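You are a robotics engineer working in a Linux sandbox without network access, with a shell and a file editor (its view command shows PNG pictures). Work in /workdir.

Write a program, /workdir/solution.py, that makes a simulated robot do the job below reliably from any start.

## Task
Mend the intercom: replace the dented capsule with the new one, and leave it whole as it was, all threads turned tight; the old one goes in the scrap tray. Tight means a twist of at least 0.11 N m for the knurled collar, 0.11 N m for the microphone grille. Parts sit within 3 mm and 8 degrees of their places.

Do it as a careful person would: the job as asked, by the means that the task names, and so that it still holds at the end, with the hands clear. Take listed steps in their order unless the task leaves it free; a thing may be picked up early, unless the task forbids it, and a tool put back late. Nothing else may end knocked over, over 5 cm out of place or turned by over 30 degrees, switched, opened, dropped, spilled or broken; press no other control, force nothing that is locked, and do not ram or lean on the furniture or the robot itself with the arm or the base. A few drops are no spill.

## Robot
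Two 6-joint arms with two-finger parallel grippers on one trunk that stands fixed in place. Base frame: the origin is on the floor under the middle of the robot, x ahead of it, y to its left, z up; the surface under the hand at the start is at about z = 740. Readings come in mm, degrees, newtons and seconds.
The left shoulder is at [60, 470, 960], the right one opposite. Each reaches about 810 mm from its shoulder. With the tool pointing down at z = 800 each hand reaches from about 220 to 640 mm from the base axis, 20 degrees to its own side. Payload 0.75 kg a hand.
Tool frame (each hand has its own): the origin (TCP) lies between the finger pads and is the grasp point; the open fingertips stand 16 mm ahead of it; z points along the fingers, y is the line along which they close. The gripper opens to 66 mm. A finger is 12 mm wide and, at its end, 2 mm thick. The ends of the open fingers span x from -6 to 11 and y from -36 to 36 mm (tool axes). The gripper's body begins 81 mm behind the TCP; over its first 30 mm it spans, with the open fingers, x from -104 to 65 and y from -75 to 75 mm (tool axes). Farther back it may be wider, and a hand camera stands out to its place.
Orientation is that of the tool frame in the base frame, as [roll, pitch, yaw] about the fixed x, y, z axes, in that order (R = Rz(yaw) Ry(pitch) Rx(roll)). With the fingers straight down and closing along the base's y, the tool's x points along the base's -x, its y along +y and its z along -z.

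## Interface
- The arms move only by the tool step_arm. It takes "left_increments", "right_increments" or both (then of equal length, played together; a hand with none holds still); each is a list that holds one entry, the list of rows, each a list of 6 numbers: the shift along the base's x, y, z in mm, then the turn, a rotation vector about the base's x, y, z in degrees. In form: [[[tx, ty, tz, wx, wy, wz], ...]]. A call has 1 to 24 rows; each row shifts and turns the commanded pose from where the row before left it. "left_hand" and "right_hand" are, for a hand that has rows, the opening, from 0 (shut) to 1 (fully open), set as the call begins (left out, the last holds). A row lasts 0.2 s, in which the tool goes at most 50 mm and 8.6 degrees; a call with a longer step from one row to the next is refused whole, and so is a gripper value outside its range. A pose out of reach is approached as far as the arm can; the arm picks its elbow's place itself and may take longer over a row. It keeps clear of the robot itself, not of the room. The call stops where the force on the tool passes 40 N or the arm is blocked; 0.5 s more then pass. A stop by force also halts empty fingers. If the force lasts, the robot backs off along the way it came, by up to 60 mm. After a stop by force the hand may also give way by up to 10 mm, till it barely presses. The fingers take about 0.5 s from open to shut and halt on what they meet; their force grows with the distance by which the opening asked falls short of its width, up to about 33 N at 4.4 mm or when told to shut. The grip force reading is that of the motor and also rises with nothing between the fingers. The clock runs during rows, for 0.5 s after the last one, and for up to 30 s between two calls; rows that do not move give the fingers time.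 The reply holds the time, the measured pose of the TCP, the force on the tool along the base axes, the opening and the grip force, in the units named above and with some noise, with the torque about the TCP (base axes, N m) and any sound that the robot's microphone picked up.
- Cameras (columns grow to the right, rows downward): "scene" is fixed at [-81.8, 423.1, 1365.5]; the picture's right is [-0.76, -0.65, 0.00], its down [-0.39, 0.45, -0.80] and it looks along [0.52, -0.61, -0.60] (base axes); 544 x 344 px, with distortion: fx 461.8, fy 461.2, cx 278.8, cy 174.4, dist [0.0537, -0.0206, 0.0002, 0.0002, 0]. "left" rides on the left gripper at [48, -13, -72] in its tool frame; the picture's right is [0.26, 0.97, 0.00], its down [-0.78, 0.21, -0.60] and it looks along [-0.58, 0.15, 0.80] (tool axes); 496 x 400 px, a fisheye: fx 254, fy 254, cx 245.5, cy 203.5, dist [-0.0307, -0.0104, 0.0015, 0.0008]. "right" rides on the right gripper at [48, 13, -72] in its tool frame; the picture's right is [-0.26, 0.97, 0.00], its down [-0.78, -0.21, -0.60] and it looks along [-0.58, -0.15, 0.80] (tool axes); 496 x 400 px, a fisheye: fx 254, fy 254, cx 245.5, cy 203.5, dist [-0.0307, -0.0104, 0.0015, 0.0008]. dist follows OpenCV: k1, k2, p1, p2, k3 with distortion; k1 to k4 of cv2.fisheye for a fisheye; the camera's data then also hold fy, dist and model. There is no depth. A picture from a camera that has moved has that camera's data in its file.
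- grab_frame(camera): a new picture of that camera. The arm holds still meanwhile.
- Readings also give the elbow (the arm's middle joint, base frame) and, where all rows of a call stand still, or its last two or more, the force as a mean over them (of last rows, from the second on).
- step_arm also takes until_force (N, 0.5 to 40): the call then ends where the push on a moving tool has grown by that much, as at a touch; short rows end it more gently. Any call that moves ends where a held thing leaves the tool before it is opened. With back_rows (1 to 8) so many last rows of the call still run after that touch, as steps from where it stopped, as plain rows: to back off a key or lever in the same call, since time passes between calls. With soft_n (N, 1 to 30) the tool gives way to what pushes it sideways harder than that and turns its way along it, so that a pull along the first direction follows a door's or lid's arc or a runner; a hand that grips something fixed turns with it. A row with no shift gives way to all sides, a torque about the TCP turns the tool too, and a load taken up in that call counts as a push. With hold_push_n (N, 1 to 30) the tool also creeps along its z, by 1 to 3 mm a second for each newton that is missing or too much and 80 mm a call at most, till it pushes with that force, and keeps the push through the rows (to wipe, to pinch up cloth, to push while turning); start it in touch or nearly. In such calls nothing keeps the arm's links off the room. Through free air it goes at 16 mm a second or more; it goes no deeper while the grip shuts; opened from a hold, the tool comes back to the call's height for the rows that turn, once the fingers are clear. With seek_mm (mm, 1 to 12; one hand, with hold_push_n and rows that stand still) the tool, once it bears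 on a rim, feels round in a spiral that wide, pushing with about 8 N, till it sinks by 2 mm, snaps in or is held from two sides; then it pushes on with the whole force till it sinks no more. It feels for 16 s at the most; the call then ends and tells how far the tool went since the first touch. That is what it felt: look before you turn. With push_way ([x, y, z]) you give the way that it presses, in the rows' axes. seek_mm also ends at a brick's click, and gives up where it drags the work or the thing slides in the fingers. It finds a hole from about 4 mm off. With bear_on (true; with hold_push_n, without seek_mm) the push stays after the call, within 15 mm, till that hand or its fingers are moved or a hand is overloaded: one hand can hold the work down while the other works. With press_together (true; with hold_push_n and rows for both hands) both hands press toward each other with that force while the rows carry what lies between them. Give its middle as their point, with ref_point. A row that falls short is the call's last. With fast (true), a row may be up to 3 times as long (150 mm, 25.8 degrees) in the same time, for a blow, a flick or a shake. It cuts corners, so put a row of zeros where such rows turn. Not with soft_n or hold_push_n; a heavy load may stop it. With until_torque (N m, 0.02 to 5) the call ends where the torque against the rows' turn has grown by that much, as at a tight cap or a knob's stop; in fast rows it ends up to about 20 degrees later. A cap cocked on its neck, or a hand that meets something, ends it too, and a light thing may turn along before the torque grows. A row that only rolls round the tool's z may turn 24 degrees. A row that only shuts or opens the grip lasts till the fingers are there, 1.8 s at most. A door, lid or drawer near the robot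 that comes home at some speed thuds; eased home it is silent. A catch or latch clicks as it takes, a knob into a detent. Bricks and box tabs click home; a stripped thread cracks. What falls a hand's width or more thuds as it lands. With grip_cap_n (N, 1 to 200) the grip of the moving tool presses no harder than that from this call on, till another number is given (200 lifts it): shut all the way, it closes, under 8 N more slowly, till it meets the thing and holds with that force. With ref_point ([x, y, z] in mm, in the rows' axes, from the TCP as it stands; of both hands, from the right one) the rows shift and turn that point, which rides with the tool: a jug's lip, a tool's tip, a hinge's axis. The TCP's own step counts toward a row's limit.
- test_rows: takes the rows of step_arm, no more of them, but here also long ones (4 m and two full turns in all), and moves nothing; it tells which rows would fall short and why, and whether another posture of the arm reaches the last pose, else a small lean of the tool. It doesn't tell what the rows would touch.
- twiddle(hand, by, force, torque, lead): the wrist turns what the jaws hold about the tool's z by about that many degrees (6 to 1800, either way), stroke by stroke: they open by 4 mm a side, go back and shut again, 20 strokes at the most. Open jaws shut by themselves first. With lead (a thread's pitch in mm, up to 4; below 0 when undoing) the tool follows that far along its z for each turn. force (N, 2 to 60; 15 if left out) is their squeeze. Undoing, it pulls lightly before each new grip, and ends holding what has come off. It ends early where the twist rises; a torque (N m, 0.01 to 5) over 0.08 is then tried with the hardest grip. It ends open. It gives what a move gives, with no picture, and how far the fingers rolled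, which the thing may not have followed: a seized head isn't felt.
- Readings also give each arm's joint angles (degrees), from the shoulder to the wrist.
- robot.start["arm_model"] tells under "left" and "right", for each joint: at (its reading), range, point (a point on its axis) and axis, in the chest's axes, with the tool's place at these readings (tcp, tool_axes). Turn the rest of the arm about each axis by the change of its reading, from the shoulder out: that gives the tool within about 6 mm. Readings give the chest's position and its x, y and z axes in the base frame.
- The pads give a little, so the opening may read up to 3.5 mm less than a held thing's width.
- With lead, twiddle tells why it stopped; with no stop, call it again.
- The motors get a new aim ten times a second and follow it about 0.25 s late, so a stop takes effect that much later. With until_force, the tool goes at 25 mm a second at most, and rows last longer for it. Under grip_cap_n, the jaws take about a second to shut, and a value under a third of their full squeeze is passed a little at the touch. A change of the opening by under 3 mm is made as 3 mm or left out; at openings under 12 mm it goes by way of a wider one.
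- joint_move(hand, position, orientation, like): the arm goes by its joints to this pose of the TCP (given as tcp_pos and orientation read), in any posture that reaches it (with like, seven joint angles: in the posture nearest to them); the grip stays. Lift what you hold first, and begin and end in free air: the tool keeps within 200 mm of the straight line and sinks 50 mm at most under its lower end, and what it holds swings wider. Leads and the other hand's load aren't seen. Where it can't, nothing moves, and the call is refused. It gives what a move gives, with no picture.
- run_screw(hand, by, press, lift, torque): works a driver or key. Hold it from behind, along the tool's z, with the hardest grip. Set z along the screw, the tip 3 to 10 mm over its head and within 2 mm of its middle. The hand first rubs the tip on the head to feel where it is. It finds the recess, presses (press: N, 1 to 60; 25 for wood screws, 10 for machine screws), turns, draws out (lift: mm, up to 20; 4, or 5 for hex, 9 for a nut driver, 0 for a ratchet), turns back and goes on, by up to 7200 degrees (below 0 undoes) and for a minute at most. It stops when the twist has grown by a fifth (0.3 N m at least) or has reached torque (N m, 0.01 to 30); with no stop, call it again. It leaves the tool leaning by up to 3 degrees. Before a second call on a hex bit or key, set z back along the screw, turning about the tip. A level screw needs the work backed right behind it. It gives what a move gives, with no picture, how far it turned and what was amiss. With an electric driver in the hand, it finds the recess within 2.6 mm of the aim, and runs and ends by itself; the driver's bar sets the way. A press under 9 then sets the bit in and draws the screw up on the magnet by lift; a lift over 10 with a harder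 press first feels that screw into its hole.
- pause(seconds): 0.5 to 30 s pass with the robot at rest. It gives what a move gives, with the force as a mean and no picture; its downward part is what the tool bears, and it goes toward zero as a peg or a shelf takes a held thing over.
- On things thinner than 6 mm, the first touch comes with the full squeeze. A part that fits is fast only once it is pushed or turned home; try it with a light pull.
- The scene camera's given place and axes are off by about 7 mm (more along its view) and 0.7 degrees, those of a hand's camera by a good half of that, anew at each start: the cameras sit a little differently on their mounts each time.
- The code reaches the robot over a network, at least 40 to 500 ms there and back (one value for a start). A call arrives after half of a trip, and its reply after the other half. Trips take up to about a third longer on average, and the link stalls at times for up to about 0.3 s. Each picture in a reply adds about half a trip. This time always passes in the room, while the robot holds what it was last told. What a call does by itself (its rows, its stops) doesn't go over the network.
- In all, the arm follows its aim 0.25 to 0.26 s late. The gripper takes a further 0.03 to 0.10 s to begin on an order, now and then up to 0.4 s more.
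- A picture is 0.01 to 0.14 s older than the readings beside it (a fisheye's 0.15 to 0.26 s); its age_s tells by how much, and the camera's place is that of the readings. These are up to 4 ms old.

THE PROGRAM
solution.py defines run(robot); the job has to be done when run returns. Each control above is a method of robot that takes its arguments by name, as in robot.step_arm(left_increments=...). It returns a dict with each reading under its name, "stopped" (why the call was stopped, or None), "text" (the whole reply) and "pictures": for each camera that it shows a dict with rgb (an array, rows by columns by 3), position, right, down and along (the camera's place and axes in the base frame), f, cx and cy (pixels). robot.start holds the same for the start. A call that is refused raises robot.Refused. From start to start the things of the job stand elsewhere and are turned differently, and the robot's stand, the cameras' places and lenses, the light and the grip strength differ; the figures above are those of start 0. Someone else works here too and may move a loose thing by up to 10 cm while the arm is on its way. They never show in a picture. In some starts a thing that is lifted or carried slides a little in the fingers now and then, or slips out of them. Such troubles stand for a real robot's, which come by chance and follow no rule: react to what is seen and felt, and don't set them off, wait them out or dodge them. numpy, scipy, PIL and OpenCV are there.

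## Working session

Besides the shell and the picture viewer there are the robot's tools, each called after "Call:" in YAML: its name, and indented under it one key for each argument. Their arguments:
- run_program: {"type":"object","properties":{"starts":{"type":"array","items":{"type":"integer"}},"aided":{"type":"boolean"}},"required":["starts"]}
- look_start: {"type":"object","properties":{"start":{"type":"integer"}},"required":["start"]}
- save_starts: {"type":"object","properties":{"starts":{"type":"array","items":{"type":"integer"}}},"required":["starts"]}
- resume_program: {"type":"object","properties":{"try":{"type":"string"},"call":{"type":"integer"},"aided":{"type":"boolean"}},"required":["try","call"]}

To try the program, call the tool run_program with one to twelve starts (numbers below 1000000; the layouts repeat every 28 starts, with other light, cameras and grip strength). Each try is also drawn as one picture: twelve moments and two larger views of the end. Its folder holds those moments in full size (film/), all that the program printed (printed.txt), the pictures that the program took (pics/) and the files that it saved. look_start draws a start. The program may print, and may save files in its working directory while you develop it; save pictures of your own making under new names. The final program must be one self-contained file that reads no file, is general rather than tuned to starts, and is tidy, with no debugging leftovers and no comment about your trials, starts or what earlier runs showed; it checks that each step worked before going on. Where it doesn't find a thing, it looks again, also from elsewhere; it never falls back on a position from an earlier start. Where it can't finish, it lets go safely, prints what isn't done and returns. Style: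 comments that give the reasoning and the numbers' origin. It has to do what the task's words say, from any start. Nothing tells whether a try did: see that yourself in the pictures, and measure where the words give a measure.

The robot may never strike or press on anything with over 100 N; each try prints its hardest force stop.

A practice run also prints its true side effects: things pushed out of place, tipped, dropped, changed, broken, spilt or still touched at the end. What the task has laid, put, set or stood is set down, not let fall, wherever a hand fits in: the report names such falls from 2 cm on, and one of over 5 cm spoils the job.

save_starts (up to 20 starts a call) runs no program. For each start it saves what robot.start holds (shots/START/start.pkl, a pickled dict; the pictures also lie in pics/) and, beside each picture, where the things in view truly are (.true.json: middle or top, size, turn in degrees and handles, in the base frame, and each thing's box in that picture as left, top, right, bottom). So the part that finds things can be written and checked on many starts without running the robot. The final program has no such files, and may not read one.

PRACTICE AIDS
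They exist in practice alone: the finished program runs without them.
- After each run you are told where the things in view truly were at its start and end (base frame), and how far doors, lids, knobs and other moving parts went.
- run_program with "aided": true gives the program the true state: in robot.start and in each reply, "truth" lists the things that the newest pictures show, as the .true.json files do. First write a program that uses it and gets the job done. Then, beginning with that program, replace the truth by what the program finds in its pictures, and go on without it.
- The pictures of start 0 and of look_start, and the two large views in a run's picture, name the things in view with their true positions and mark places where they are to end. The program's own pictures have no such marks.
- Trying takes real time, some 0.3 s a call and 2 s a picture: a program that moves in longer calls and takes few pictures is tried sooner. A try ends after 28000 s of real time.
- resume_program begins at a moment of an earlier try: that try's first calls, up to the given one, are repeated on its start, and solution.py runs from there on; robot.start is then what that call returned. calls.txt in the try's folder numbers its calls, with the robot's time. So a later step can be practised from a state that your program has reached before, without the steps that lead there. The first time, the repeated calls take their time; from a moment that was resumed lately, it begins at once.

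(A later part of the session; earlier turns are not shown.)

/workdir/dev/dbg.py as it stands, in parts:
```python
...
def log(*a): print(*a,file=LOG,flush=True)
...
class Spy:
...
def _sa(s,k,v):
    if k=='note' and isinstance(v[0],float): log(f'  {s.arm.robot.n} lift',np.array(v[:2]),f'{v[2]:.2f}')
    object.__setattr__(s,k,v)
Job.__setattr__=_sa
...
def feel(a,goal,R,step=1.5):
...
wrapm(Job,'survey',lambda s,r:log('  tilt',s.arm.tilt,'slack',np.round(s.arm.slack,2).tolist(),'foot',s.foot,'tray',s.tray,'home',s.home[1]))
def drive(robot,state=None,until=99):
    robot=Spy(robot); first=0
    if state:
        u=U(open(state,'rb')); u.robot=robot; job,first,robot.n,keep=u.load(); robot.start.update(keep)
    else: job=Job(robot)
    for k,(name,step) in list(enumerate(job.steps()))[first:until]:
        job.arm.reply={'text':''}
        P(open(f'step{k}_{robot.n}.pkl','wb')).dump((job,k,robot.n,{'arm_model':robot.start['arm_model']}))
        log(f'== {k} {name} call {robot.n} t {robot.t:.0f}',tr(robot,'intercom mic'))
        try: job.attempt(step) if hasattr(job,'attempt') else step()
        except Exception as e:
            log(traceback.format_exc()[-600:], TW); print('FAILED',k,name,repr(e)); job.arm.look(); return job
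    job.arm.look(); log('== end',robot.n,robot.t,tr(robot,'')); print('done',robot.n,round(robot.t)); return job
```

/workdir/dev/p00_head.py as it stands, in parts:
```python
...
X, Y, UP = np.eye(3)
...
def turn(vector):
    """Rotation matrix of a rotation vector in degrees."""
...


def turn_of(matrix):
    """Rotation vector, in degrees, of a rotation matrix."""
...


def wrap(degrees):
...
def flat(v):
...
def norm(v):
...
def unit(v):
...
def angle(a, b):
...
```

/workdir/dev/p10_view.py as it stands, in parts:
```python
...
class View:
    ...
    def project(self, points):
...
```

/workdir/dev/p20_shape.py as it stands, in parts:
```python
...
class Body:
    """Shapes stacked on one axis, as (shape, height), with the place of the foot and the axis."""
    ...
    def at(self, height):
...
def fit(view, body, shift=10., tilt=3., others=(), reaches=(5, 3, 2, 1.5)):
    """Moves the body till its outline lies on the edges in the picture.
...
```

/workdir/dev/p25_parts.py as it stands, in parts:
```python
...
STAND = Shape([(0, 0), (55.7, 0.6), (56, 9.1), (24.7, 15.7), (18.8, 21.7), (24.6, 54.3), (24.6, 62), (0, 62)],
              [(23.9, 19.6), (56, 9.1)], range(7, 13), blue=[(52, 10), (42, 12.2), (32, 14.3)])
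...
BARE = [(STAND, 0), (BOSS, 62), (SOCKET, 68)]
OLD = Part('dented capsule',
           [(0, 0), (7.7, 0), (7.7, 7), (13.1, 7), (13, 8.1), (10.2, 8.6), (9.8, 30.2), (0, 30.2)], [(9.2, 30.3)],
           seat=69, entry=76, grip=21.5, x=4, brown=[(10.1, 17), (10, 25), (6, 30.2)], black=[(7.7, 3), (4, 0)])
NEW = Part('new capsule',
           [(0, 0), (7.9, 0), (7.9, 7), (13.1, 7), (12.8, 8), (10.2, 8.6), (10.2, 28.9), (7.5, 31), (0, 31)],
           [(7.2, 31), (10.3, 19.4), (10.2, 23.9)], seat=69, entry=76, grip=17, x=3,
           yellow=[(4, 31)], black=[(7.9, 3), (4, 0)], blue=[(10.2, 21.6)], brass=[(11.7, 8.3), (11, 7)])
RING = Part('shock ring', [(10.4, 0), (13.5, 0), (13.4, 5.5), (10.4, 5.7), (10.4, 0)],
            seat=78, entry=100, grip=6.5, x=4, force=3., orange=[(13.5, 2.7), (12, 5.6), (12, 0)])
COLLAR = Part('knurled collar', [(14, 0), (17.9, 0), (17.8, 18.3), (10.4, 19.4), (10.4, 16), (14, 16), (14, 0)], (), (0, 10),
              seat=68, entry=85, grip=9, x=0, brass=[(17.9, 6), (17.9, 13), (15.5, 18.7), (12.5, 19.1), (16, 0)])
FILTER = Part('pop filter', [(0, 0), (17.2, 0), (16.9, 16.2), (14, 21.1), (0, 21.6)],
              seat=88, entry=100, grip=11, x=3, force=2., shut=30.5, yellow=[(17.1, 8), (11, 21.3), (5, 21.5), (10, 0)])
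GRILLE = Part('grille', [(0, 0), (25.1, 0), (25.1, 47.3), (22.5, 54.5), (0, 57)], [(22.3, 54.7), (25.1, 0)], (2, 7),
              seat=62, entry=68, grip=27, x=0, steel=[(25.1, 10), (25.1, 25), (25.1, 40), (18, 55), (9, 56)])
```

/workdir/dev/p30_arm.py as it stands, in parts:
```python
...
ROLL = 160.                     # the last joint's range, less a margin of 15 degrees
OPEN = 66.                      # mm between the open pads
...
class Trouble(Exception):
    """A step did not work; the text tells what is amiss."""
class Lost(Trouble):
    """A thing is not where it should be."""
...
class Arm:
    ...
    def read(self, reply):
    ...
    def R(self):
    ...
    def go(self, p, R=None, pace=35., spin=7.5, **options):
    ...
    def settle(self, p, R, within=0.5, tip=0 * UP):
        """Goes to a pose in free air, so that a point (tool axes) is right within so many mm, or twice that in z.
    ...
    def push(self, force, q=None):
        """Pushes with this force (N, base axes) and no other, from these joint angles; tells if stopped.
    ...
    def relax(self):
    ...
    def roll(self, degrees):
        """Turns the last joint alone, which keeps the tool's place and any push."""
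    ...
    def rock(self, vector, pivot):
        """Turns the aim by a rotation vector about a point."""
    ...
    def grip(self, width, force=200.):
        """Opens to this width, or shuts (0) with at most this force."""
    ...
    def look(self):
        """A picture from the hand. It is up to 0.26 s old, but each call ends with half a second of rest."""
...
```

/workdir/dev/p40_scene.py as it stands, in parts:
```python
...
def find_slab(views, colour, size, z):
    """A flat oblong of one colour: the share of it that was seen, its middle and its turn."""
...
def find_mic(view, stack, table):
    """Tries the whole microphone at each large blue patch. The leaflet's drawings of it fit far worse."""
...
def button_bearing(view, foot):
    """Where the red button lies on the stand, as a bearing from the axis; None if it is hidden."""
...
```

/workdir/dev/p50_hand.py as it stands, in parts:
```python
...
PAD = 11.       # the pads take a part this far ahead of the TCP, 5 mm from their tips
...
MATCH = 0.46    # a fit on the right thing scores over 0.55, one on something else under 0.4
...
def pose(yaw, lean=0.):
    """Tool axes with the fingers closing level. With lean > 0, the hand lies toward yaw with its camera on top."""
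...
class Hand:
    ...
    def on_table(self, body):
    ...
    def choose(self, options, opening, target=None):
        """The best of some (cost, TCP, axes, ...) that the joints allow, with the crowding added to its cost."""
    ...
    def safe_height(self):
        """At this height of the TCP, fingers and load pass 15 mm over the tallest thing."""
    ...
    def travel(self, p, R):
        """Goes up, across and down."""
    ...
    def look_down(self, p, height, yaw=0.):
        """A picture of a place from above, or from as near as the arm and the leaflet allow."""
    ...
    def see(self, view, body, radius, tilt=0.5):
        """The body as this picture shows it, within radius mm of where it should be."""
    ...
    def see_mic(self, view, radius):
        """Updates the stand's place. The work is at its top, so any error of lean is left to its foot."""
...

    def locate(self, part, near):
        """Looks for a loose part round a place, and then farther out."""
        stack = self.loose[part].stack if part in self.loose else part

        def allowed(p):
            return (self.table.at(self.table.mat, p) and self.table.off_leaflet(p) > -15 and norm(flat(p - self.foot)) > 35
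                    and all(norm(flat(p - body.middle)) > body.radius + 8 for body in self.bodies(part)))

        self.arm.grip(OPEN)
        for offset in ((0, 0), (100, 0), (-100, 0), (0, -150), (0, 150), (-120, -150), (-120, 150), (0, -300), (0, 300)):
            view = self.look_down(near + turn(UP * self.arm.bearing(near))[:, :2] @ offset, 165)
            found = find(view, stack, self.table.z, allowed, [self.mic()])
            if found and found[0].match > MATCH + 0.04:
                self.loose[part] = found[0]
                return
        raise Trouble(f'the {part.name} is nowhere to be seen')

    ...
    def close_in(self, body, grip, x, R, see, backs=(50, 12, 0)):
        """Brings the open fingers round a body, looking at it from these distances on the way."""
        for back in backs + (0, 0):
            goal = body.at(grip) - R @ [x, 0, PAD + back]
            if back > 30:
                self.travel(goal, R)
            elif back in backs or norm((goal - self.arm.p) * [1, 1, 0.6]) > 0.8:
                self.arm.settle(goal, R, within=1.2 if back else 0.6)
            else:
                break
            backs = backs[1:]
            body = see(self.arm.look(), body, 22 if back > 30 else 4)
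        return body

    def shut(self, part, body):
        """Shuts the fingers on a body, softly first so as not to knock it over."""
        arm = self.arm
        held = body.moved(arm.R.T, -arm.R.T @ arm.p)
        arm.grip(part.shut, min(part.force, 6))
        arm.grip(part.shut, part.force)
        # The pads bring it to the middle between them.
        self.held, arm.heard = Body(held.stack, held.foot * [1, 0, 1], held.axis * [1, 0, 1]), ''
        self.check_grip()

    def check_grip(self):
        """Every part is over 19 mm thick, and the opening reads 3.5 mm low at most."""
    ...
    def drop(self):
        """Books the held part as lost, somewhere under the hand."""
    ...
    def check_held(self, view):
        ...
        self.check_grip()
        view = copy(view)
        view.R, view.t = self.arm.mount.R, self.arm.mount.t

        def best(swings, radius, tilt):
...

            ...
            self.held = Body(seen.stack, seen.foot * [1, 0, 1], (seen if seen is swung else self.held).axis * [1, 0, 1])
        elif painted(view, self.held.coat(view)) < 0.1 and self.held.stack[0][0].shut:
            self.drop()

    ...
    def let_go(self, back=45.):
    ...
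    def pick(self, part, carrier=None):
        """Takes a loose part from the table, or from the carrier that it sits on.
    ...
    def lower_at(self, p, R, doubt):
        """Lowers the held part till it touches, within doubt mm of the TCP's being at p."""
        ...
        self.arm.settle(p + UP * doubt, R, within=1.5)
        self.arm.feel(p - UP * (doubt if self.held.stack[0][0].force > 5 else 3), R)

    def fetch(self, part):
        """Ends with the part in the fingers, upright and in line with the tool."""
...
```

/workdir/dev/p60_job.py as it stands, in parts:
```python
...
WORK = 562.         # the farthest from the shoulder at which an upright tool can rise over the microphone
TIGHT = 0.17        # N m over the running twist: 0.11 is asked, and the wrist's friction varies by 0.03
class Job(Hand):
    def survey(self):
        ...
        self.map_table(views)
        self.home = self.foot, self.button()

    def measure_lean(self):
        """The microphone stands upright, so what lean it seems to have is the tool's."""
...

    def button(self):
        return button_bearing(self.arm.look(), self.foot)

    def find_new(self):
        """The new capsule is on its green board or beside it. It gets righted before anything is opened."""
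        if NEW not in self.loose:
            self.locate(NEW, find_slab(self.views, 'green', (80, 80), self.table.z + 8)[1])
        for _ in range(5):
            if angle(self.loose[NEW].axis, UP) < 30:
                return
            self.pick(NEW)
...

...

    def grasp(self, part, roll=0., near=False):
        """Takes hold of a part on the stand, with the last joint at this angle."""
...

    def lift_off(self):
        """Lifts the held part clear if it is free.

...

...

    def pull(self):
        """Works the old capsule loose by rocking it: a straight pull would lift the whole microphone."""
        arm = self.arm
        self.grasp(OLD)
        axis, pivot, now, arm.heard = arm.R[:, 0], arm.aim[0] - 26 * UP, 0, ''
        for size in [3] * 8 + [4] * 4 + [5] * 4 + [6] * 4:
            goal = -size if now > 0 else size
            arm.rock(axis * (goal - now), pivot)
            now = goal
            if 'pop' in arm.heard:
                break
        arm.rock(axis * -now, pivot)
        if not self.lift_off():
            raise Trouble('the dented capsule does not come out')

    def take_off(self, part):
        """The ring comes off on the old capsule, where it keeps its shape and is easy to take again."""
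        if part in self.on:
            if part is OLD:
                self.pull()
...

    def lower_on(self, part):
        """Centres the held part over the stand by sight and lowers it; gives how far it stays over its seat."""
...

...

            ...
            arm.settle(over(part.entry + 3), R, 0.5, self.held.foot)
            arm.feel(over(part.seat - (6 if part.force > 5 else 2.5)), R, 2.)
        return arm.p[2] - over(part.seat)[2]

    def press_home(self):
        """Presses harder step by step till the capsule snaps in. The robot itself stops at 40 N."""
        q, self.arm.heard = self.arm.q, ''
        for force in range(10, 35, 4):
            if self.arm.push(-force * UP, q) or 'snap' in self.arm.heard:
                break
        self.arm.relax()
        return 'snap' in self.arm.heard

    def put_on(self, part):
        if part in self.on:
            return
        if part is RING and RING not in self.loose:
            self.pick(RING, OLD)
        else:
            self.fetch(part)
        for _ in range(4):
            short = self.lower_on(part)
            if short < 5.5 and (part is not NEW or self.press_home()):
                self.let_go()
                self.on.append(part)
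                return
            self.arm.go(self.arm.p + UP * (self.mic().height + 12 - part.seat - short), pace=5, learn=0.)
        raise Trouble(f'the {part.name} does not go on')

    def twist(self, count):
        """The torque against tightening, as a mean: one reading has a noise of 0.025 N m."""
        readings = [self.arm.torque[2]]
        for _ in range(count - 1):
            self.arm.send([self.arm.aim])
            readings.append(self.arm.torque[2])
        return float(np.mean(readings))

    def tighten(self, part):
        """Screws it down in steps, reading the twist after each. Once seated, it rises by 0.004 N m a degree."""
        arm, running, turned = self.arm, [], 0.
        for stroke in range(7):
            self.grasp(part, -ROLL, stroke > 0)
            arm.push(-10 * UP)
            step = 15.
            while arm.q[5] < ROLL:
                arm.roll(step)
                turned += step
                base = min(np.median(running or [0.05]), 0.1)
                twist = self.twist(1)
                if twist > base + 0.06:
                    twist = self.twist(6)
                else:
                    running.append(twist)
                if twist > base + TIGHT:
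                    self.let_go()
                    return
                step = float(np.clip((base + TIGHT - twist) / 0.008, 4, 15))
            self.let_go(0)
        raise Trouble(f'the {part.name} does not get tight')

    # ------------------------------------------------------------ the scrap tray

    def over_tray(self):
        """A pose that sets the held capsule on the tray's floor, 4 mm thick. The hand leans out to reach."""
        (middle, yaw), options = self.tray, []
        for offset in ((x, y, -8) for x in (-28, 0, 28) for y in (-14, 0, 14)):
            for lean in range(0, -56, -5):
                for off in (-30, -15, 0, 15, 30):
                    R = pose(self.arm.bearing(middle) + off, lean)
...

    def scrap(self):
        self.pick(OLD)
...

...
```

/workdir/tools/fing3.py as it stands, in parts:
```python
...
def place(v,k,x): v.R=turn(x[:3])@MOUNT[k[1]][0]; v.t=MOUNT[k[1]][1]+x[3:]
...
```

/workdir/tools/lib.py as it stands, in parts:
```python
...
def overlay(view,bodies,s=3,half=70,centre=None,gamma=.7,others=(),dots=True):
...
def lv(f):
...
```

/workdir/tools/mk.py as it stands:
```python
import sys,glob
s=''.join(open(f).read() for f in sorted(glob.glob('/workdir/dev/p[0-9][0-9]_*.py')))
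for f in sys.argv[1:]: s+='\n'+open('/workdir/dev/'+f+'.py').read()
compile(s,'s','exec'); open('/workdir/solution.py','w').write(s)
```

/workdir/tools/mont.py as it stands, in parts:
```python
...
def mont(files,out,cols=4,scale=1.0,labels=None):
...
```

```bash
cd /workdir && cp runs/051_start1/step5_193.pkl /workdir/st.pkl && cat > dev/b3.py <<'E'
def run(robot):
    job=drive(robot,'/workdir/st.pkl',until=5); a=job.arm
    first=True
    for pull,amp,ax,n in ((6,0,0,3),(6,15,2,6),(6,2,0,8),(6,3,0,8),(0,3,0,8),(-6,3,0,8),(6,3,1,8),(8,1.5,0,8),(3,3,0,8),(0,5,0,6)):
        job.grasp(OLD,0,not first); first=False; f0=job.foot; q=a.q; R0=a.R; p0=a.p
        a.push(pull*UP); axis,pivot,now,a.heard=a.R[:,ax],a.aim[0]-26*UP,0,''; out=''
        for i in range(n):
            goal=-amp if now>0 else amp
            a.rock(axis*(goal-now),pivot); now=goal
            out+=f' [{turn_of(a.R@R0.T)@axis:.1f} z{a.p[2]-p0[2]:.1f} F{a.force[2]:.0f},{a.force[1]:.0f} T{a.torque@axis:.2f}]'
            if 'pop' in a.heard: break
        pop='pop' in a.heard
        a.rock(axis*-now,pivot); a.push(0*UP,q)
        log('V',pull,amp,ax,'POP' if pop else 'no',i+1,out[-150:])
        if pop: log('V  snap',job.press_home())
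        job.let_go(0); job.see_mic(a.look(),8); log('V  moved',job.foot-f0)
E
python3 tools/mk.py dbg b3
```

```text
(no output)
```

Call:
resume_program:
  try: "051_start1"
  call: 193
  aided: true

```text
start 1: the program crashed; ended at 462 s after 102 calls; force stops 1, the hardest at 40 N; side effects: wj capsule old was dropped, not set down; picture: runs/052_start1/film.png
truly, at the start (base frame, mm): intercom microphone middle [366.0, -116.0, 778.0], turned -90.0 degrees; new capsule middle [405.0, -291.0, 764.0], turned 58.0 degrees; microphone grille middle [366.0, -116.0, 831.0], turned -90.0 degrees; scrap tray top [431.0, 114.0, 744.0], turned -68.0 degrees; scrap tray middle [431.0, 114.0, 751.0], turned -68.0 degrees; capsule board middle [411.0, -267.0, 748.0], turned -102.0 degrees; intercom leaflet middle [675.0, -35.0, 873.0], turned -103.0 degrees
truly, at the end (base frame, mm): intercom microphone middle [371.0, -120.0, 778.0], turned -87.0 degrees; shock ring middle [372.0, -196.0, 753.0], turned 169.0 degrees; pop filter middle [275.0, -211.0, 751.0], turned -180.0 degrees; new capsule middle [405.0, -291.0, 764.0], turned 58.0 degrees; knurled collar middle [453.0, -365.0, 750.0], turned -44.0 degrees; microphone grille middle [303.0, -1.0, 768.0], turned -24.0 degrees; dented capsule middle [371.0, -198.0, 752.0], turned 168.0 degrees; scrap tray top [431.0, 114.0, 744.0], turned -68.0 degrees; capsule board middle [411.0, -267.0, 748.0], turned -102.0 degrees; scrap tray middle [431.0, 114.0, 751.0], turned -68.0 degrees; intercom leaflet middle [675.0, -35.0, 873.0], turned -103.0 degrees
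done 194 0
Traceback (most recent call last):
  File "solution.py", line 1565, in run
    job.grasp(OLD,0,not first); first=False; f0=job.foot; q=a.q; R0=a.R; p0=a.p
    ~~~~~~~~~^^^^^^^^^^^^^^^^^
  File "solution.py", line 1287, in grasp
    self.shut(part, Body(stack, mic.at(part.seat)))
    ~~~~~~~~~^^^^^^^^^^^^^^^^^^^^^^^^^^^^^^^^^^^^^^
  File "solution.py", line 1503, in g
    r=f(s,*a,**k); after(s,r,*a,**k); return r
  File "solution.py", line 1078, in shut
    self.check_grip()
    ~~~~~~~~~~~~~~~^^
  File "solution.py", line 1083, in check_grip
    self.drop()
    ~~~~~~~~~^^
  File "solution.py", line 1091, in drop
    raise Lost(part)
<run_path>.Lost: the dented capsule is not where it was
```

```bash
cd /workdir && ls runs | tail -1; grep -E "^V|push -[123]" runs/052*/log.txt | cut -c1-200
```

```text
052_start1
V 6 0 0 no 3  [0.3 z1.0 F-12,3 T-0.02] [0.3 z1.2 F-11,3 T-0.04] [0.3 z1.3 F-11,3 T-0.03]
V  moved [ 1.1 -0.   0.2]
V 6 15 2 no 6 5 F-13,-4 T0.01] [-15.3 z0.7 F-14,4 T-0.02] [14.9 z3.1 F-13,-4 T-0.03] [-15.1 z2.9 F-13,5 T-0.03] [14.7 z3.0 F-13,-3 T0.02] [-15.1 z3.0 F-12,4 T-0.01]
V  moved [ 1.2 -0.9 -0.1]
V 6 2 0 POP 1  [2.0 z5.0 F-5,-2 T-0.02]
  247 push -10.0 False [ 373.9 -113.5  848.2] F [ 2.1  1.8 16.2]
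  248 push -14.0 False [ 374.  -113.6  848.1] F [ 1.4  0.4 18.8]
  249 push -18.0 False [ 374.1 -114.   846.1] F [ 2.5  1.5 19.5]
  250 push -22.0 False [ 374.1 -114.1  846. ] F [ 3.9  2.9 25.2]
  251 push -26.0 False [ 374.2 -114.1  846. ] F [ 6.   4.3 32.4]
  252 push -30.0 False [ 374.2 -114.1  846. ] F [ 4.4  2.5 33.9]
  253 push -34.0 True [ 373.7 -114.1  845.9] F [ 5.8  4.4 39.4]
V  snap False
V  moved [ 2.6 -1.2 -0.2]
V 6 3 0 no 8 [3.0 z19.1 F-3,2 T-0.07] [-2.5 z18.9 F-3,3 T0.06] [3.1 z19.9 F-2,4 T-0.05] [-2.6 z19.4 F-4,0 T0.07] [3.2 z20.5 F-3,-1 T-0.05] [-2.5 z20.0 F-2,5 T0.07]
V  moved [ 1.7  0.8 -0.2]
```

```bash
cd /workdir && cat > dev/b3.py <<'E'
def run(robot):
    job=drive(robot,'/workdir/st.pkl',until=5); a=job.arm
    first=True
    for pull,amp,ax,n in ((6,2,0,8),(6,2,0,8),(6,1,0,8),(3,3,0,8),(0,3,0,8),(-6,3,0,8),(6,3,1,8),(3,2,0,8),(6,3,0,8),(9,2,0,8)):
        job.grasp(OLD,0,not first); first=False; f0=job.foot; q=a.q; R0=a.R; p0=a.p
        a.push(pull*UP); axis,pivot,now,a.heard=a.R[:,ax],a.aim[0]-26*UP,0,''; out=''
        for i in range(n):
            goal=-amp if now>0 else amp
            a.rock(axis*(goal-now),pivot); now=goal
            out+=f' [{turn_of(a.R@R0.T)@axis:.1f} z{a.p[2]-p0[2]:.1f} F{a.force[2]:.0f},{a.force[1]:.0f} T{a.torque@axis:.2f}]'
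            if 'pop' in a.heard: break
        pop='pop' in a.heard
        a.rock(axis*-now,pivot)
        log('V',pull,amp,ax,'POP' if pop else 'no',i+1,out[-120:])
        if pop:
            a.relax(); job.lift_off(); log('V  short',round(job.lower_on(OLD),1),'snap',job.press_home()); job.on=[OLD,RING]
        else: a.push(0*UP,q)
        job.let_go(0); job.see_mic(a.look(),8); log('V  moved',job.foot-f0)
E
python3 tools/mk.py dbg b3
```

```text
(no output)
```

Call:
resume_program:
  try: "051_start1"
  call: 193
  aided: true

```text
start 1: the program ran to its end; ended at 782 s after 380 calls; force stops 0; side effects: none; picture: runs/053_start1/film.png
truly, at the start (base frame, mm): intercom microphone middle [366.0, -116.0, 778.0], turned -90.0 degrees; new capsule middle [405.0, -291.0, 764.0], turned 58.0 degrees; microphone grille middle [366.0, -116.0, 831.0], turned -90.0 degrees; scrap tray top [431.0, 114.0, 744.0], turned -68.0 degrees; scrap tray middle [431.0, 114.0, 751.0], turned -68.0 degrees; capsule board middle [411.0, -267.0, 748.0], turned -102.0 degrees; intercom leaflet middle [675.0, -35.0, 873.0], turned -103.0 degrees
truly, at the end (base frame, mm): intercom microphone middle [368.0, -128.0, 778.0], turned -87.0 degrees; shock ring middle [368.0, -128.0, 821.0], turned -89.0 degrees; pop filter middle [275.0, -211.0, 751.0], turned -180.0 degrees; new capsule middle [405.0, -291.0, 764.0], turned 58.0 degrees; knurled collar middle [453.0, -365.0, 750.0], turned -44.0 degrees; microphone grille middle [303.0, -1.0, 768.0], turned -24.0 degrees; dented capsule middle [368.0, -128.0, 825.0], turned -88.0 degrees; scrap tray top [431.0, 114.0, 744.0], turned -68.0 degrees; capsule board middle [411.0, -267.0, 748.0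], turned -102.0 degrees; scrap tray middle [431.0, 114.0, 751.0], turned -68.0 degrees; intercom leaflet middle [675.0, -35.0, 873.0], turned -103.0 degrees
done 194 0
```

```bash
cd /workdir && grep -B1 -E "^V  short" runs/053*/log.txt | grep -o "push -[0-9]*" | tr '\n' ' '; grep -E "^V" runs/053*/log.txt | cut -c1-200 | tr '\n' ' ' | sed 's/V \([-0-9]\)/\nV \1/g'
```

```text
push -14 push -18 push -18 push -18 push -18 push -14 push -22 push -14 
V 6 2 0 POP 1  [1.9 z3.9 F-4,-3 T-0.05] V  short 0.8 snap True V  moved [ 1.1 -0.8 -0. ] 
V 6 2 0 POP 1  [2.1 z5.2 F-4,1 T-0.06] V  short 2.8 snap True V  moved [ 1.8 -2.5  0.1] 
V 6 1 0 POP 2  [0.6 z0.1 F-14,-2 T-0.10] [-0.8 z1.4 F-3,-2 T0.16] V  short 2.0 snap True V  moved [-2.3  0.2  0. ] 
V 3 3 0 POP 2  [2.7 z0.7 F-8,-0 T-0.41] [-2.5 z3.7 F-4,3 T0.08] V  short 1.0 snap True V  moved [ 1.1 -0.5  0.4] 
V 0 3 0 POP 5  [2.5 z0.3 F0,-0 T-0.45] [-2.3 z0.1 F0,1 T0.53] [2.5 z0.4 F1,-0 T-0.46] [-2.5 z0.1 F0,-4 T0.50] [2.6 z0.7 F2,-1 T-0.09] V  short 1.1 snap True V  moved [-0.1 -0.4  0.1] 
V -6 3 0 no 8 5 z-1.2 F10,1 T0.66] [2.4 z-1.0 F12,0 T-0.60] [-2.7 z-1.4 F9,1 T0.70] [2.1 z-1.3 F10,-1 T-0.59] [-2.8 z-1.4 F11,0 T0.73] V  moved [ 0.  -0.1 -0.2] 
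V 6 3 1 no 8 z0.3 F-9,6 T0.30] [1.8 z10.1 F-10,-8 T-0.26] [-2.7 z0.1 F-10,7 T0.24] [1.6 z10.1 F-11,-8 T-0.26] [-2.8 z0.2 F-9,7 T0.27] V  moved [-2.6 -2.3 -0.2] 
V 3 2 0 POP 1  [1.9 z3.3 F-4,-3 T-0.09] V  short 1.3 snap True V  moved [ 1.  -0.7 -0.1] 
V 6 3 0 POP 1  [2.9 z7.4 F-4,1 T-0.08] V  short -0.4 snap True V  moved [ 0.4 -2.  -0.4] 
V 9 2 0 POP 1  [1.9 z9.8 F-3,2 T-0.08] V  short 1.3 snap True V  moved [ 1.2 -1.3 -0.2] 
```

```bash
cd /workdir/tools && cat > t11.py <<'E'
from lib import *
ims=[]
for r,s,n in (('051',3,124),('051',3,572),('051',3,594),('051',4,655),('050',3,642)):
    v=lv(f'/workdir/runs/{r}_start{s}/{n}'); v.hidden[:]=False
    R,p=v.tool
    b=Body(FILTER,p+R@[2.5,0,22.2 if n>200 else 26.8],-R[:,2])
    ims.append(overlay(v,[b],2,66,centre=v.project(p+R@[2,0,10]),gamma=.6))
mont(ims,'/workdir/pics/m1.png',5)
E
python3 t11.py
```

```text
(no output)
```

View /workdir/pics/m1.png

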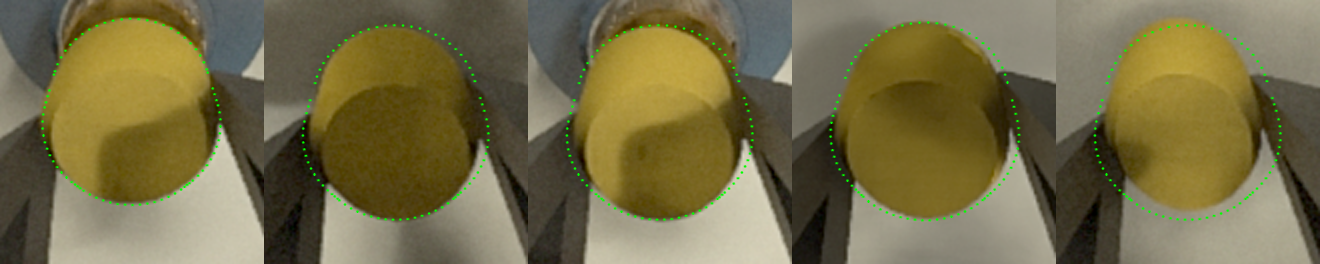

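```bash
cd /workdir
python3 - <<'E'
def edit(f):
    global s,F
    F=f; s=open(f).read()
def save(): open(F,'w').write(s)
def sub(a,b):
    global s
    assert a in s,a; s=s.replace(a,b,1)
def between(a,b,new):
    global s
    i=s.index(a); j=s.index(b,i); s=s[:i]+new+s[j:]
edit('/workdir/dev/p25_parts.py')
sub('force=2., shut=30.5','force=10., shut=31.'); sub('x=4, force=3.,','x=4, force=4., shut=22.,'); save()
edit('/workdir/dev/p50_hand.py')
sub("""        arm.grip(part.shut, min(part.force, 6))
        arm.grip(part.shut, part.force)
""","""        for _ in range(5):      # under a light squeeze the fingers may take longer than the call
            width = arm.width
            arm.grip(part.shut, min(part.force, 6))
            if arm.width < 2 * body.radius + 1 and (not part.shut or arm.width > width - 1):
                break
        arm.grip(part.shut, part.force)
""")
sub("""        view = copy(view)
        view.R, view.t = self.arm.mount.R, self.arm.mount.t
""","""        part, view = self.held.stack[0][0], copy(view)
        # The work is done in tool axes, stretched so that a squashed part is round again.
        squash = np.array([1, min((self.arm.width + 0.7) / (2 * part.radius), 1) if part.shut else 1, 1])
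        view.R, view.t = squash[:, None] * self.arm.mount.R, self.arm.mount.t / squash
""")
sub("< 0.1 and self.held.stack[0][0].shut:","< 0.1 and part.shut:      # these fingers don't close on the loss")
sub("(doubt if self.held.stack[0][0].force > 5 else 3)","(3 if self.held.stack[0][0].shut else doubt)")
between("        for back in backs + (0, 0):","            body = see(","""        for count, back in enumerate(backs + (0, 0)):
            goal = body.at(grip) - R @ [x, 0, PAD + back]
            if back > 30 and count == 0:
                self.travel(goal, R)
            elif count < len(backs) or norm((goal - self.arm.p) * [1, 1, 0.6]) > 0.8:
                self.arm.settle(goal, R, within=1.2 if back else 0.6)
            else:
                break
""")
sub("""    def locate(self, part, near):""",'''    def sitting(self, view, part):
        """How far over its seat a part sits on the stand; None if it is not there."""
        rest = [Body(BARE + [(other, other.seat) for other in self.on if other is not part], self.foot)]
        seen = max((fit(view, Body(part, self.foot + UP * height), (0.3, 0.3, 3), 0.5, rest, (3, 2, 1.5))
                    for height in range(part.seat, part.entry + 4, 2)), key=lambda body: body.match)
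        self.note = 'sit', part.name, seen.foot - self.foot - UP * part.seat, seen.support, seen.match
        return seen.foot[2] - self.foot[2] - part.seat if seen.match > MATCH + 0.1 else None

    def locate(self, part, near):''')
save()
edit('/workdir/dev/p60_job.py')
sub("        self.home = self.foot, self.button()\n","        self.home = self.foot, self.button()\n        self.button0=self.home[1]\n".replace("        self.button0=self.home[1]\n",""))
between("    def button(self):","    def find_new",'''    def button(self):
        """The bearing of the stand's button, which tells how the stand is turned."""
        for yaw in (0, 120, -120):
            view = self.look_down(self.foot, 160, yaw)
            bearing = button_bearing(view, self.see_mic(view, 15).foot)
            if bearing is not None:
                return bearing
        raise Trouble('the button of the microphone is not to be seen')

''')
between("    def grasp(self, part","    def lift_off",'''    def close_on_mic(self, height, x, R, backs):
        return self.close_in(self.mic(), height, x, R, lambda view, _, radius: self.see_mic(view, radius), backs)

    def drag(self, goal, degrees=0.):
        """Slides and turns the closed microphone, held by its neck: that is too low to tip it, and loosens nothing."""
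        arm = self.arm
        far = max(self.foot, goal, key=lambda p: norm(p - arm.shoulder))
        poses = [(lean, pose(arm.bearing(far), -lean)) for lean in range(0, 41, 5)]
        _, _, R = self.choose([(lean, far + NECK * UP - PAD * R[:, 2], R) for lean, R in poses], OPEN, STAND)
        arm.grip(OPEN)
        self.close_on_mic(NECK + 0., 3, R, (110, 70, 35, 0))
        arm.grip(0, 6)
        arm.grip(0)
        arm.go(arm.p + flat(goal - self.foot), turn(UP * np.clip(degrees, -90, 90)) @ arm.R, pace=3, spin=4, learn=0.)
        self.foot = flat(goal) + UP * self.foot[2]
        arm.relax()
        arm.grip(OPEN)
        arm.go(arm.p - 100 * arm.R[:, 2], pace=8)
        self.see_mic(self.look_down(self.foot, 170), 20)

    def draw_near(self):
        """Brings a microphone that stands too far out within reach; it is put back in the end."""
        for _ in range(3):
            out = flat(self.foot - self.arm.shoulder)
            if norm(out) < WORK:
                return
            self.drag(self.foot - unit(out) * (norm(out) - WORK + 12))
        raise Trouble('the microphone stays out of reach')

    def put_back(self):
        for _ in range(4):
            turned = wrap(self.home[1] - self.button())
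            if norm(flat(self.home[0] - self.foot)) < 15 and abs(turned) < 12:
                return
            self.drag(self.home[0], turned)
        raise Trouble('the microphone does not stay where it stood')

    def grasp(self, part, roll=0., near=False, up=0.):
        """Takes hold of a part on the stand, up mm over its seat, with the last joint at this angle."""
        arm = self.arm
        arm.grip(part.opening)
        if near:
            arm.roll(roll - arm.q[5])
        mic = self.close_on_mic(part.seat + up + part.grip, part.x, pose(arm.bearing(self.foot) - roll),
                                (0,) if near else (max(50, part.height - part.grip + 30), 12, 0))
        stack = [(OLD, 0), (RING, RING.seat - OLD.seat)] if part is OLD else part
        self.shut(part, Body(stack, mic.at(part.seat + up)))

''')
sub("TIGHT = ","NECK = 50.          # the height at which the stand itself is taken\nTIGHT = ")
between("    def pull(self):","    def take_off",'''    def pull(self):
        """Works the old capsule loose by rocking it under a pull. A pull alone would lift the whole microphone."""
        arm = self.arm
        self.grasp(OLD)
        q = arm.q
        for force, size in ((4, 2), (4, 3), (7, 3), (7, 4), (7, 5)):
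            arm.push(force * UP, q)
            axis, pivot, now = arm.R[:, 0], arm.aim[0] - 26 * UP, 0
            for goal in (size, -size) * 3:
                if 'pop' not in arm.heard:
                    arm.rock(axis * (goal - now), pivot)
                    now = goal
            arm.rock(axis * -now, pivot)
            if 'pop' in arm.heard:
                break
        if not self.lift_off():
            raise Trouble('the dented capsule does not come out')

''')
sub("(6 if part.force > 5 else 2.5)","(2.5 if part.shut else 6)")
between("    def press_home","    def twist",'''    def press_home(self):
        """Presses harder step by step till the capsule snaps in. The robot itself stops at 40 N."""
        arm, q = self.arm, self.arm.q
        for force in range(10, 35, 4):
            if arm.push(-force * UP, q) or 'snap' in arm.heard:
                break
        arm.relax()
        # Without the sound, a light pull has to tell.
        return 'snap' in arm.heard or not self.lift_off()

    def put_on(self, part):
        """Sets a part on the stand and looks whether it sits in its place."""
        arm = self.arm
        if part not in self.on:
            if part is RING and not self.held and RING not in self.loose:
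                self.pick(RING, OLD)
            else:
                self.fetch(part)
            for _ in range(4):
                short = self.lower_on(part)
                if short < 5.5:
                    break
                arm.go(arm.p + UP * (self.mic().height + 12 - part.seat - short), pace=5, learn=0.)
            else:
                raise Trouble(f'the {part.name} does not go on')
            self.on.append(part)
        elif part is NEW:
            self.grasp(part)
        if part is NEW and not self.press_home():
            raise Trouble('the new capsule does not snap in')
        for _ in range(3):
            if self.held:
                self.let_go()
            up = self.seat_gap(part)
            # Threaded parts rest 2.5 mm high, on the start of their thread.
            if up < (4.5 if part in (COLLAR, GRILLE) else 2):
                return
            self.grasp(part, up=up)
            arm.feel(arm.p - UP * (up + 3), arm.R)
        raise Trouble(f'the {part.name} does not sit in its place')

    def seat_gap(self, part):
        view = self.look_down(self.foot, self.mic().height + 30)
        self.see_mic(view, 6)
        up = self.sitting(view, part)
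        if up is None:
            self.on.remove(part)
            self.loose[part] = self.on_table(Body(part, self.foot))
            raise Lost(part)
        return up

''')
between("    def tighten(self","    # ------------------------------------------------------------ the scrap",'''    def tighten(self, part):
        """Screws it down in steps, reading the twist after each. Once seated, it rises by 0.004 N m a degree."""
        arm, running = self.arm, []
        for stroke in range(7):
            self.grasp(part, -ROLL, stroke > 0)
            arm.push(-10 * UP)      # keeps the stand from turning along
            step = 15.
            while arm.q[5] < ROLL:
                arm.roll(step)
                self.check_grip()
                base = min(np.median(running or [0.05]), 0.1)
                twist = self.twist(1)
                if twist > base + 0.06:
                    twist = self.twist(6)
                else:
                    running.append(twist)
                if twist > base + TIGHT:
                    self.let_go()
                    return
                step = float(np.clip((base + TIGHT - twist) / 0.008, 4, 15))
            self.let_go(0)
        raise Trouble(f'the {part.name} does not get tight')

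    def screw_on(self, part):
        self.put_on(part)
        self.tighten(part)
        if self.seat_gap(part) > 2:
            self.take_off(part)
            raise Trouble(f'the {part.name} went on cocked')

''')
i=s.index("    def scrap(self):")
s=s[:i]+'''    def see_tray(self):
        """Looks at the tray from near by; if it is not there, at the table round about."""
        for offset in ((0, 0), (0, -120), (0, 120), (-120, 0)):
            view = self.look_down(self.tray[0] + [*offset, 0], 220)
            share, *tray = find_slab([view], 'red', (120, 90), self.table.z + 12)
            self.note = 'tray', share, tray[0] - self.tray[0]
            if share > 0.3:
                self.tray = tray
                return view
        raise Trouble('the scrap tray is nowhere to be seen')

    def scrap(self):
        self.see_tray()
        if not self.held:
            self.pick(OLD)
        p, R = self.over_tray()
        self.travel(p - 70 * R[:, 2] + 30 * UP, R)
        share, *tray = find_slab([self.arm.look()], 'red', (120, 90), self.table.z + 12)
        self.note = 'tray', share, tray[0] - self.tray[0]
        self.tray = tray
        self.lower_at(*self.over_tray(), 16)
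        self.loose[OLD] = self.let_go(60)

    # ------------------------------------------------------------ the whole

    def steps(self):
        return ([('survey the table', self.survey), ('find the new capsule', self.find_new),
                 ('bring the microphone within reach', self.draw_near)]
                + [(f'take off the {part.name}', partial(self.take_off, part)) for part in (GRILLE, FILTER, COLLAR, OLD)]
                + [(f'put on the {part.name}', partial(self.screw_on if part in (COLLAR, GRILLE) else self.put_on, part))
                   for part in (NEW, RING, COLLAR, FILTER, GRILLE)]
                + [('put the microphone back', self.put_back), ('scrap the dented capsule', self.scrap)])

    def clear(self):
        """Lets go of what is fast on the stand, and lifts the hand over everything."""
        arm = self.arm
        arm.relax()
        if self.held and self.held.stack[0][0] in self.on:
            self.let_go(0)
        elif self.held and (arm.width < 14 or 'left the tool' in arm.heard):
            self.drop()
        if not self.held and arm.width < 30:
            arm.grip(45)
        arm.go(flat(arm.p) + UP * max(arm.p[2], self.safe_height()), pace=6, learn=0.)

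    def find_again(self):
        """Finds the microphone; if someone has moved it, its new place is the one to leave it in."""
        for offset in ((0, 0), (0, -110), (0, 110), (-110, 0), (110, 0)):
            view = self.look_down(self.foot + [*offset, 0], 210)
            found = [body for body in find_mic(view, self.mic().stack, self.table.z) if body.match > 0.6]
            if found:
                foot, self.foot = self.foot, max(found, key=lambda body: body.match).foot
                if norm(self.foot - foot) > 20:
                    self.home = self.foot, self.button()
                return
        raise Trouble('the microphone is nowhere to be seen')

    def take_stock(self):
        """After a mishap, looks where everything is."""
        self.clear()
        self.find_again()
        if self.held:
            return
        view = self.look_down(self.foot, 140)
        self.see_mic(view, 15)
        for part, body in list(self.loose.items()):
            if self.mic().height > part.seat > self.mic().height - 50 and self.sitting(view, part) is not None:
                self.on += [shape for shape, _ in self.loose.pop(part).stack]
                continue
            try:
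                self.loose[part] = self.see(self.look_down(body.middle, 120), body, 20, 3.)
            except Lost:
                self.locate(part, body.middle)

    def attempt(self, step):
        """Each step starts from whatever state it finds, so it can be tried again after a mishap."""
        for tries_left in reversed(range(6)):
            try:
                if tries_left < 5 and self.table:
                    self.take_stock()
                return step()
            except Trouble as trouble:
                if not tries_left:
                    raise
                print(f'Trying again, since {trouble}.')
'''
save()
edit('/workdir/dev/dbg.py')
sub("""    object.__setattr__(s,k,v)""","""    if k=='note' and isinstance(v[0],str): log(f'  {s.arm.robot.n}',*[np.round(x,2) if not isinstance(x,str) else x for x in v])
    object.__setattr__(s,k,v)""")
sub("def drive(","""_print=print
def print(*a,**k):
    if 'file' not in k: log('!!',ROBOT[0].n,*a); a=(ROBOT[0].n,)+a
    _print(*a,**k)
ROBOT=[None]
def drive(""")
sub("robot=Spy(robot); first=0","robot=ROBOT[0]=Spy(robot); first=0")
save()
E
python3 tools/mk.py dbg go
```

```text
(no output)
```

Call:
run_program:
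  starts: [1,2,5,23]
  aided: true

```text
start 1: the program ran to its end; ended at 1110 s after 815 calls; force stops 0; side effects: none; picture: runs/054_start1/film.png
truly, at the start (base frame, mm): intercom microphone middle [366.0, -116.0, 778.0], turned -90.0 degrees; new capsule middle [405.0, -291.0, 764.0], turned 58.0 degrees; microphone grille middle [366.0, -116.0, 831.0], turned -90.0 degrees; scrap tray top [431.0, 114.0, 744.0], turned -68.0 degrees; scrap tray middle [431.0, 114.0, 751.0], turned -68.0 degrees; capsule board middle [411.0, -267.0, 748.0], turned -102.0 degrees; intercom leaflet middle [675.0, -35.0, 873.0], turned -103.0 degrees
truly, at the end (base frame, mm): intercom microphone middle [363.0, -119.0, 778.0], turned -87.0 degrees; new capsule middle [363.0, -119.0, 825.0], turned 83.0 degrees; microphone grille middle [363.0, -119.0, 831.0], turned -5.0 degrees; dented capsule middle [417.0, 95.0, 756.0], turned -24.0 degrees; scrap tray top [431.0, 114.0, 744.0], turned -68.0 degrees; scrap tray middle [431.0, 114.0, 751.0], turned -68.0 degrees; intercom leaflet middle [675.0, -35.0, 873.0], turned -103.0 degrees; capsule board middle [411.0, -267.0, 748.0], turned -102.0 degrees; t-shirt middle [598.0, 405.0, 751.0], its own corners (two of the hem, then the upper outer ends) [[755.0, 450.0, 749.0], [755.0, 358.0, 750.0], [653.0, 305.0, 750.0], [653.0, 506.0, 750.0]], the middle of its top edge [781.0, 405.0, 742.0], 29% lying open
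815 done 815 1109

start 2: the program ran to its end; ended at 1282 s after 903 calls; force stops 0; side effects: none; picture: runs/054_start2/film.png
truly, at the start (base frame, mm): intercom microphone middle [323.0, -152.0, 778.0], turned -114.0 degrees; new capsule middle [387.0, -310.0, 763.0], turned -118.0 degrees; microphone grille middle [323.0, -152.0, 831.0], turned -114.0 degrees; scrap tray top [368.0, 76.0, 744.0], turned -74.0 degrees; scrap tray middle [368.0, 76.0, 751.0], turned -74.0 degrees; capsule board middle [415.0, -342.0, 748.0], turned -81.0 degrees; intercom leaflet middle [623.0, -176.0, 873.0], turned -79.0 degrees; t-shirt middle [548.0, 305.0, 751.0], its own corners (two of the hem, then the upper outer ends) [[705.0, 350.0, 749.0], [705.0, 258.0, 750.0], [603.0, 205.0, 750.0], [603.0, 406.0, 750.0]], the middle of its top edge [731.0, 305.0, 742.0], 29% lying open
truly, at the end (base frame, mm): intercom microphone middle [321.0, -154.0, 778.0], turned -113.0 degrees; new capsule middle [321.0, -154.0, 825.0], turned -88.0 degrees; microphone grille middle [321.0, -154.0, 831.0], turned -42.0 degrees; dented capsule middle [373.0, 76.0, 759.0], turned -104.0 degrees; scrap tray top [368.0, 77.0, 744.0], turned -74.0 degrees; scrap tray middle [368.0, 77.0, 751.0], turned -74.0 degrees; t-shirt middle [548.0, 305.0, 751.0], its own corners (two of the hem, then the upper outer ends) [[705.0, 350.0, 749.0], [705.0, 258.0, 750.0], [603.0, 205.0, 750.0], [603.0, 406.0, 750.0]], the middle of its top edge [731.0, 305.0, 742.0], 29% lying open; intercom leaflet middle [623.0, -176.0, 873.0], turned -79.0 degrees; capsule board middle [416.0, -342.0, 748.0], turned -81.0 degrees
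127 Trying again, since the pop filter does not come off.
903 done 903 1281

start 5: the program ran to its end; ended at 1744 s after 1024 calls; force stops 0; side effects: none; picture: runs/054_start5/film.png
truly, at the start (base frame, mm): intercom microphone middle [362.0, -67.0, 778.0], turned -66.0 degrees; new capsule middle [533.0, -323.0, 752.0], turned 55.0 degrees; microphone grille middle [362.0, -67.0, 831.0], turned -66.0 degrees; scrap tray top [428.0, 132.0, 744.0], turned -100.0 degrees; scrap tray middle [428.0, 132.0, 751.0], turned -100.0 degrees; capsule board middle [458.0, -310.0, 748.0], turned -95.0 degrees; intercom leaflet middle [647.0, -157.0, 873.0], turned -91.0 degrees
truly, at the end (base frame, mm): intercom microphone middle [360.0, -71.0, 778.0], turned -64.0 degrees; new capsule middle [360.0, -71.0, 825.0], turned -52.0 degrees; microphone grille middle [360.0, -71.0, 831.0], turned 4.0 degrees; dented capsule middle [420.0, 120.0, 756.0], turned -29.0 degrees; scrap tray top [428.0, 133.0, 744.0], turned -100.0 degrees; scrap tray middle [428.0, 133.0, 751.0], turned -100.0 degrees; t-shirt middle [598.0, 355.0, 751.0], its own corners (two of the hem, then the upper outer ends) [[755.0, 400.0, 749.0], [755.0, 308.0, 750.0], [653.0, 255.0, 750.0], [653.0, 456.0, 750.0]], the middle of its top edge [781.0, 355.0, 742.0], 29% lying open; intercom leaflet middle [647.0, -157.0, 873.0], turned -91.0 degrees; capsule board middle [458.0, -310.0, 748.0], turned -95.0 degrees
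205 Trying again, since the pop filter does not come off.
1024 done 1024 1743

start 23: the program ran to its end; ended at 1379 s after 1013 calls; force stops 0; side effects: none; picture: runs/054_start23/film.png
truly, at the start (base frame, mm): intercom microphone middle [460.0, -42.0, 778.0], turned -112.0 degrees; new capsule middle [435.0, -236.0, 763.0], turned -37.0 degrees; microphone grille middle [460.0, -42.0, 831.0], turned -112.0 degrees; scrap tray top [472.0, 158.0, 744.0], turned -107.0 degrees; scrap tray middle [472.0, 158.0, 751.0], turned -107.0 degrees; capsule board middle [419.0, -265.0, 748.0], turned -78.0 degrees; intercom leaflet middle [663.0, -25.0, 873.0], turned -92.0 degrees
truly, at the end (base frame, mm): intercom microphone middle [461.0, -52.0, 778.0], turned -115.0 degrees; new capsule middle [461.0, -52.0, 825.0], turned -25.0 degrees; microphone grille middle [461.0, -52.0, 831.0], turned 50.0 degrees; dented capsule middle [448.0, 123.0, 759.0], turned -126.0 degrees; scrap tray top [472.0, 158.0, 744.0], turned -106.0 degrees; scrap tray middle [472.0, 158.0, 751.0], turned -106.0 degrees; intercom leaflet middle [663.0, -25.0, 873.0], turned -92.0 degrees; t-shirt middle [598.0, 405.0, 751.0], its own corners (two of the hem, then the upper outer ends) [[755.0, 450.0, 749.0], [755.0, 358.0, 750.0], [653.0, 305.0, 750.0], [653.0, 506.0, 750.0]], the middle of its top edge [781.0, 405.0, 742.0], 29% lying open; capsule board middle [418.0, -265.0, 748.0], turned -78.0 degrees
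1013 done 1013 1379
```

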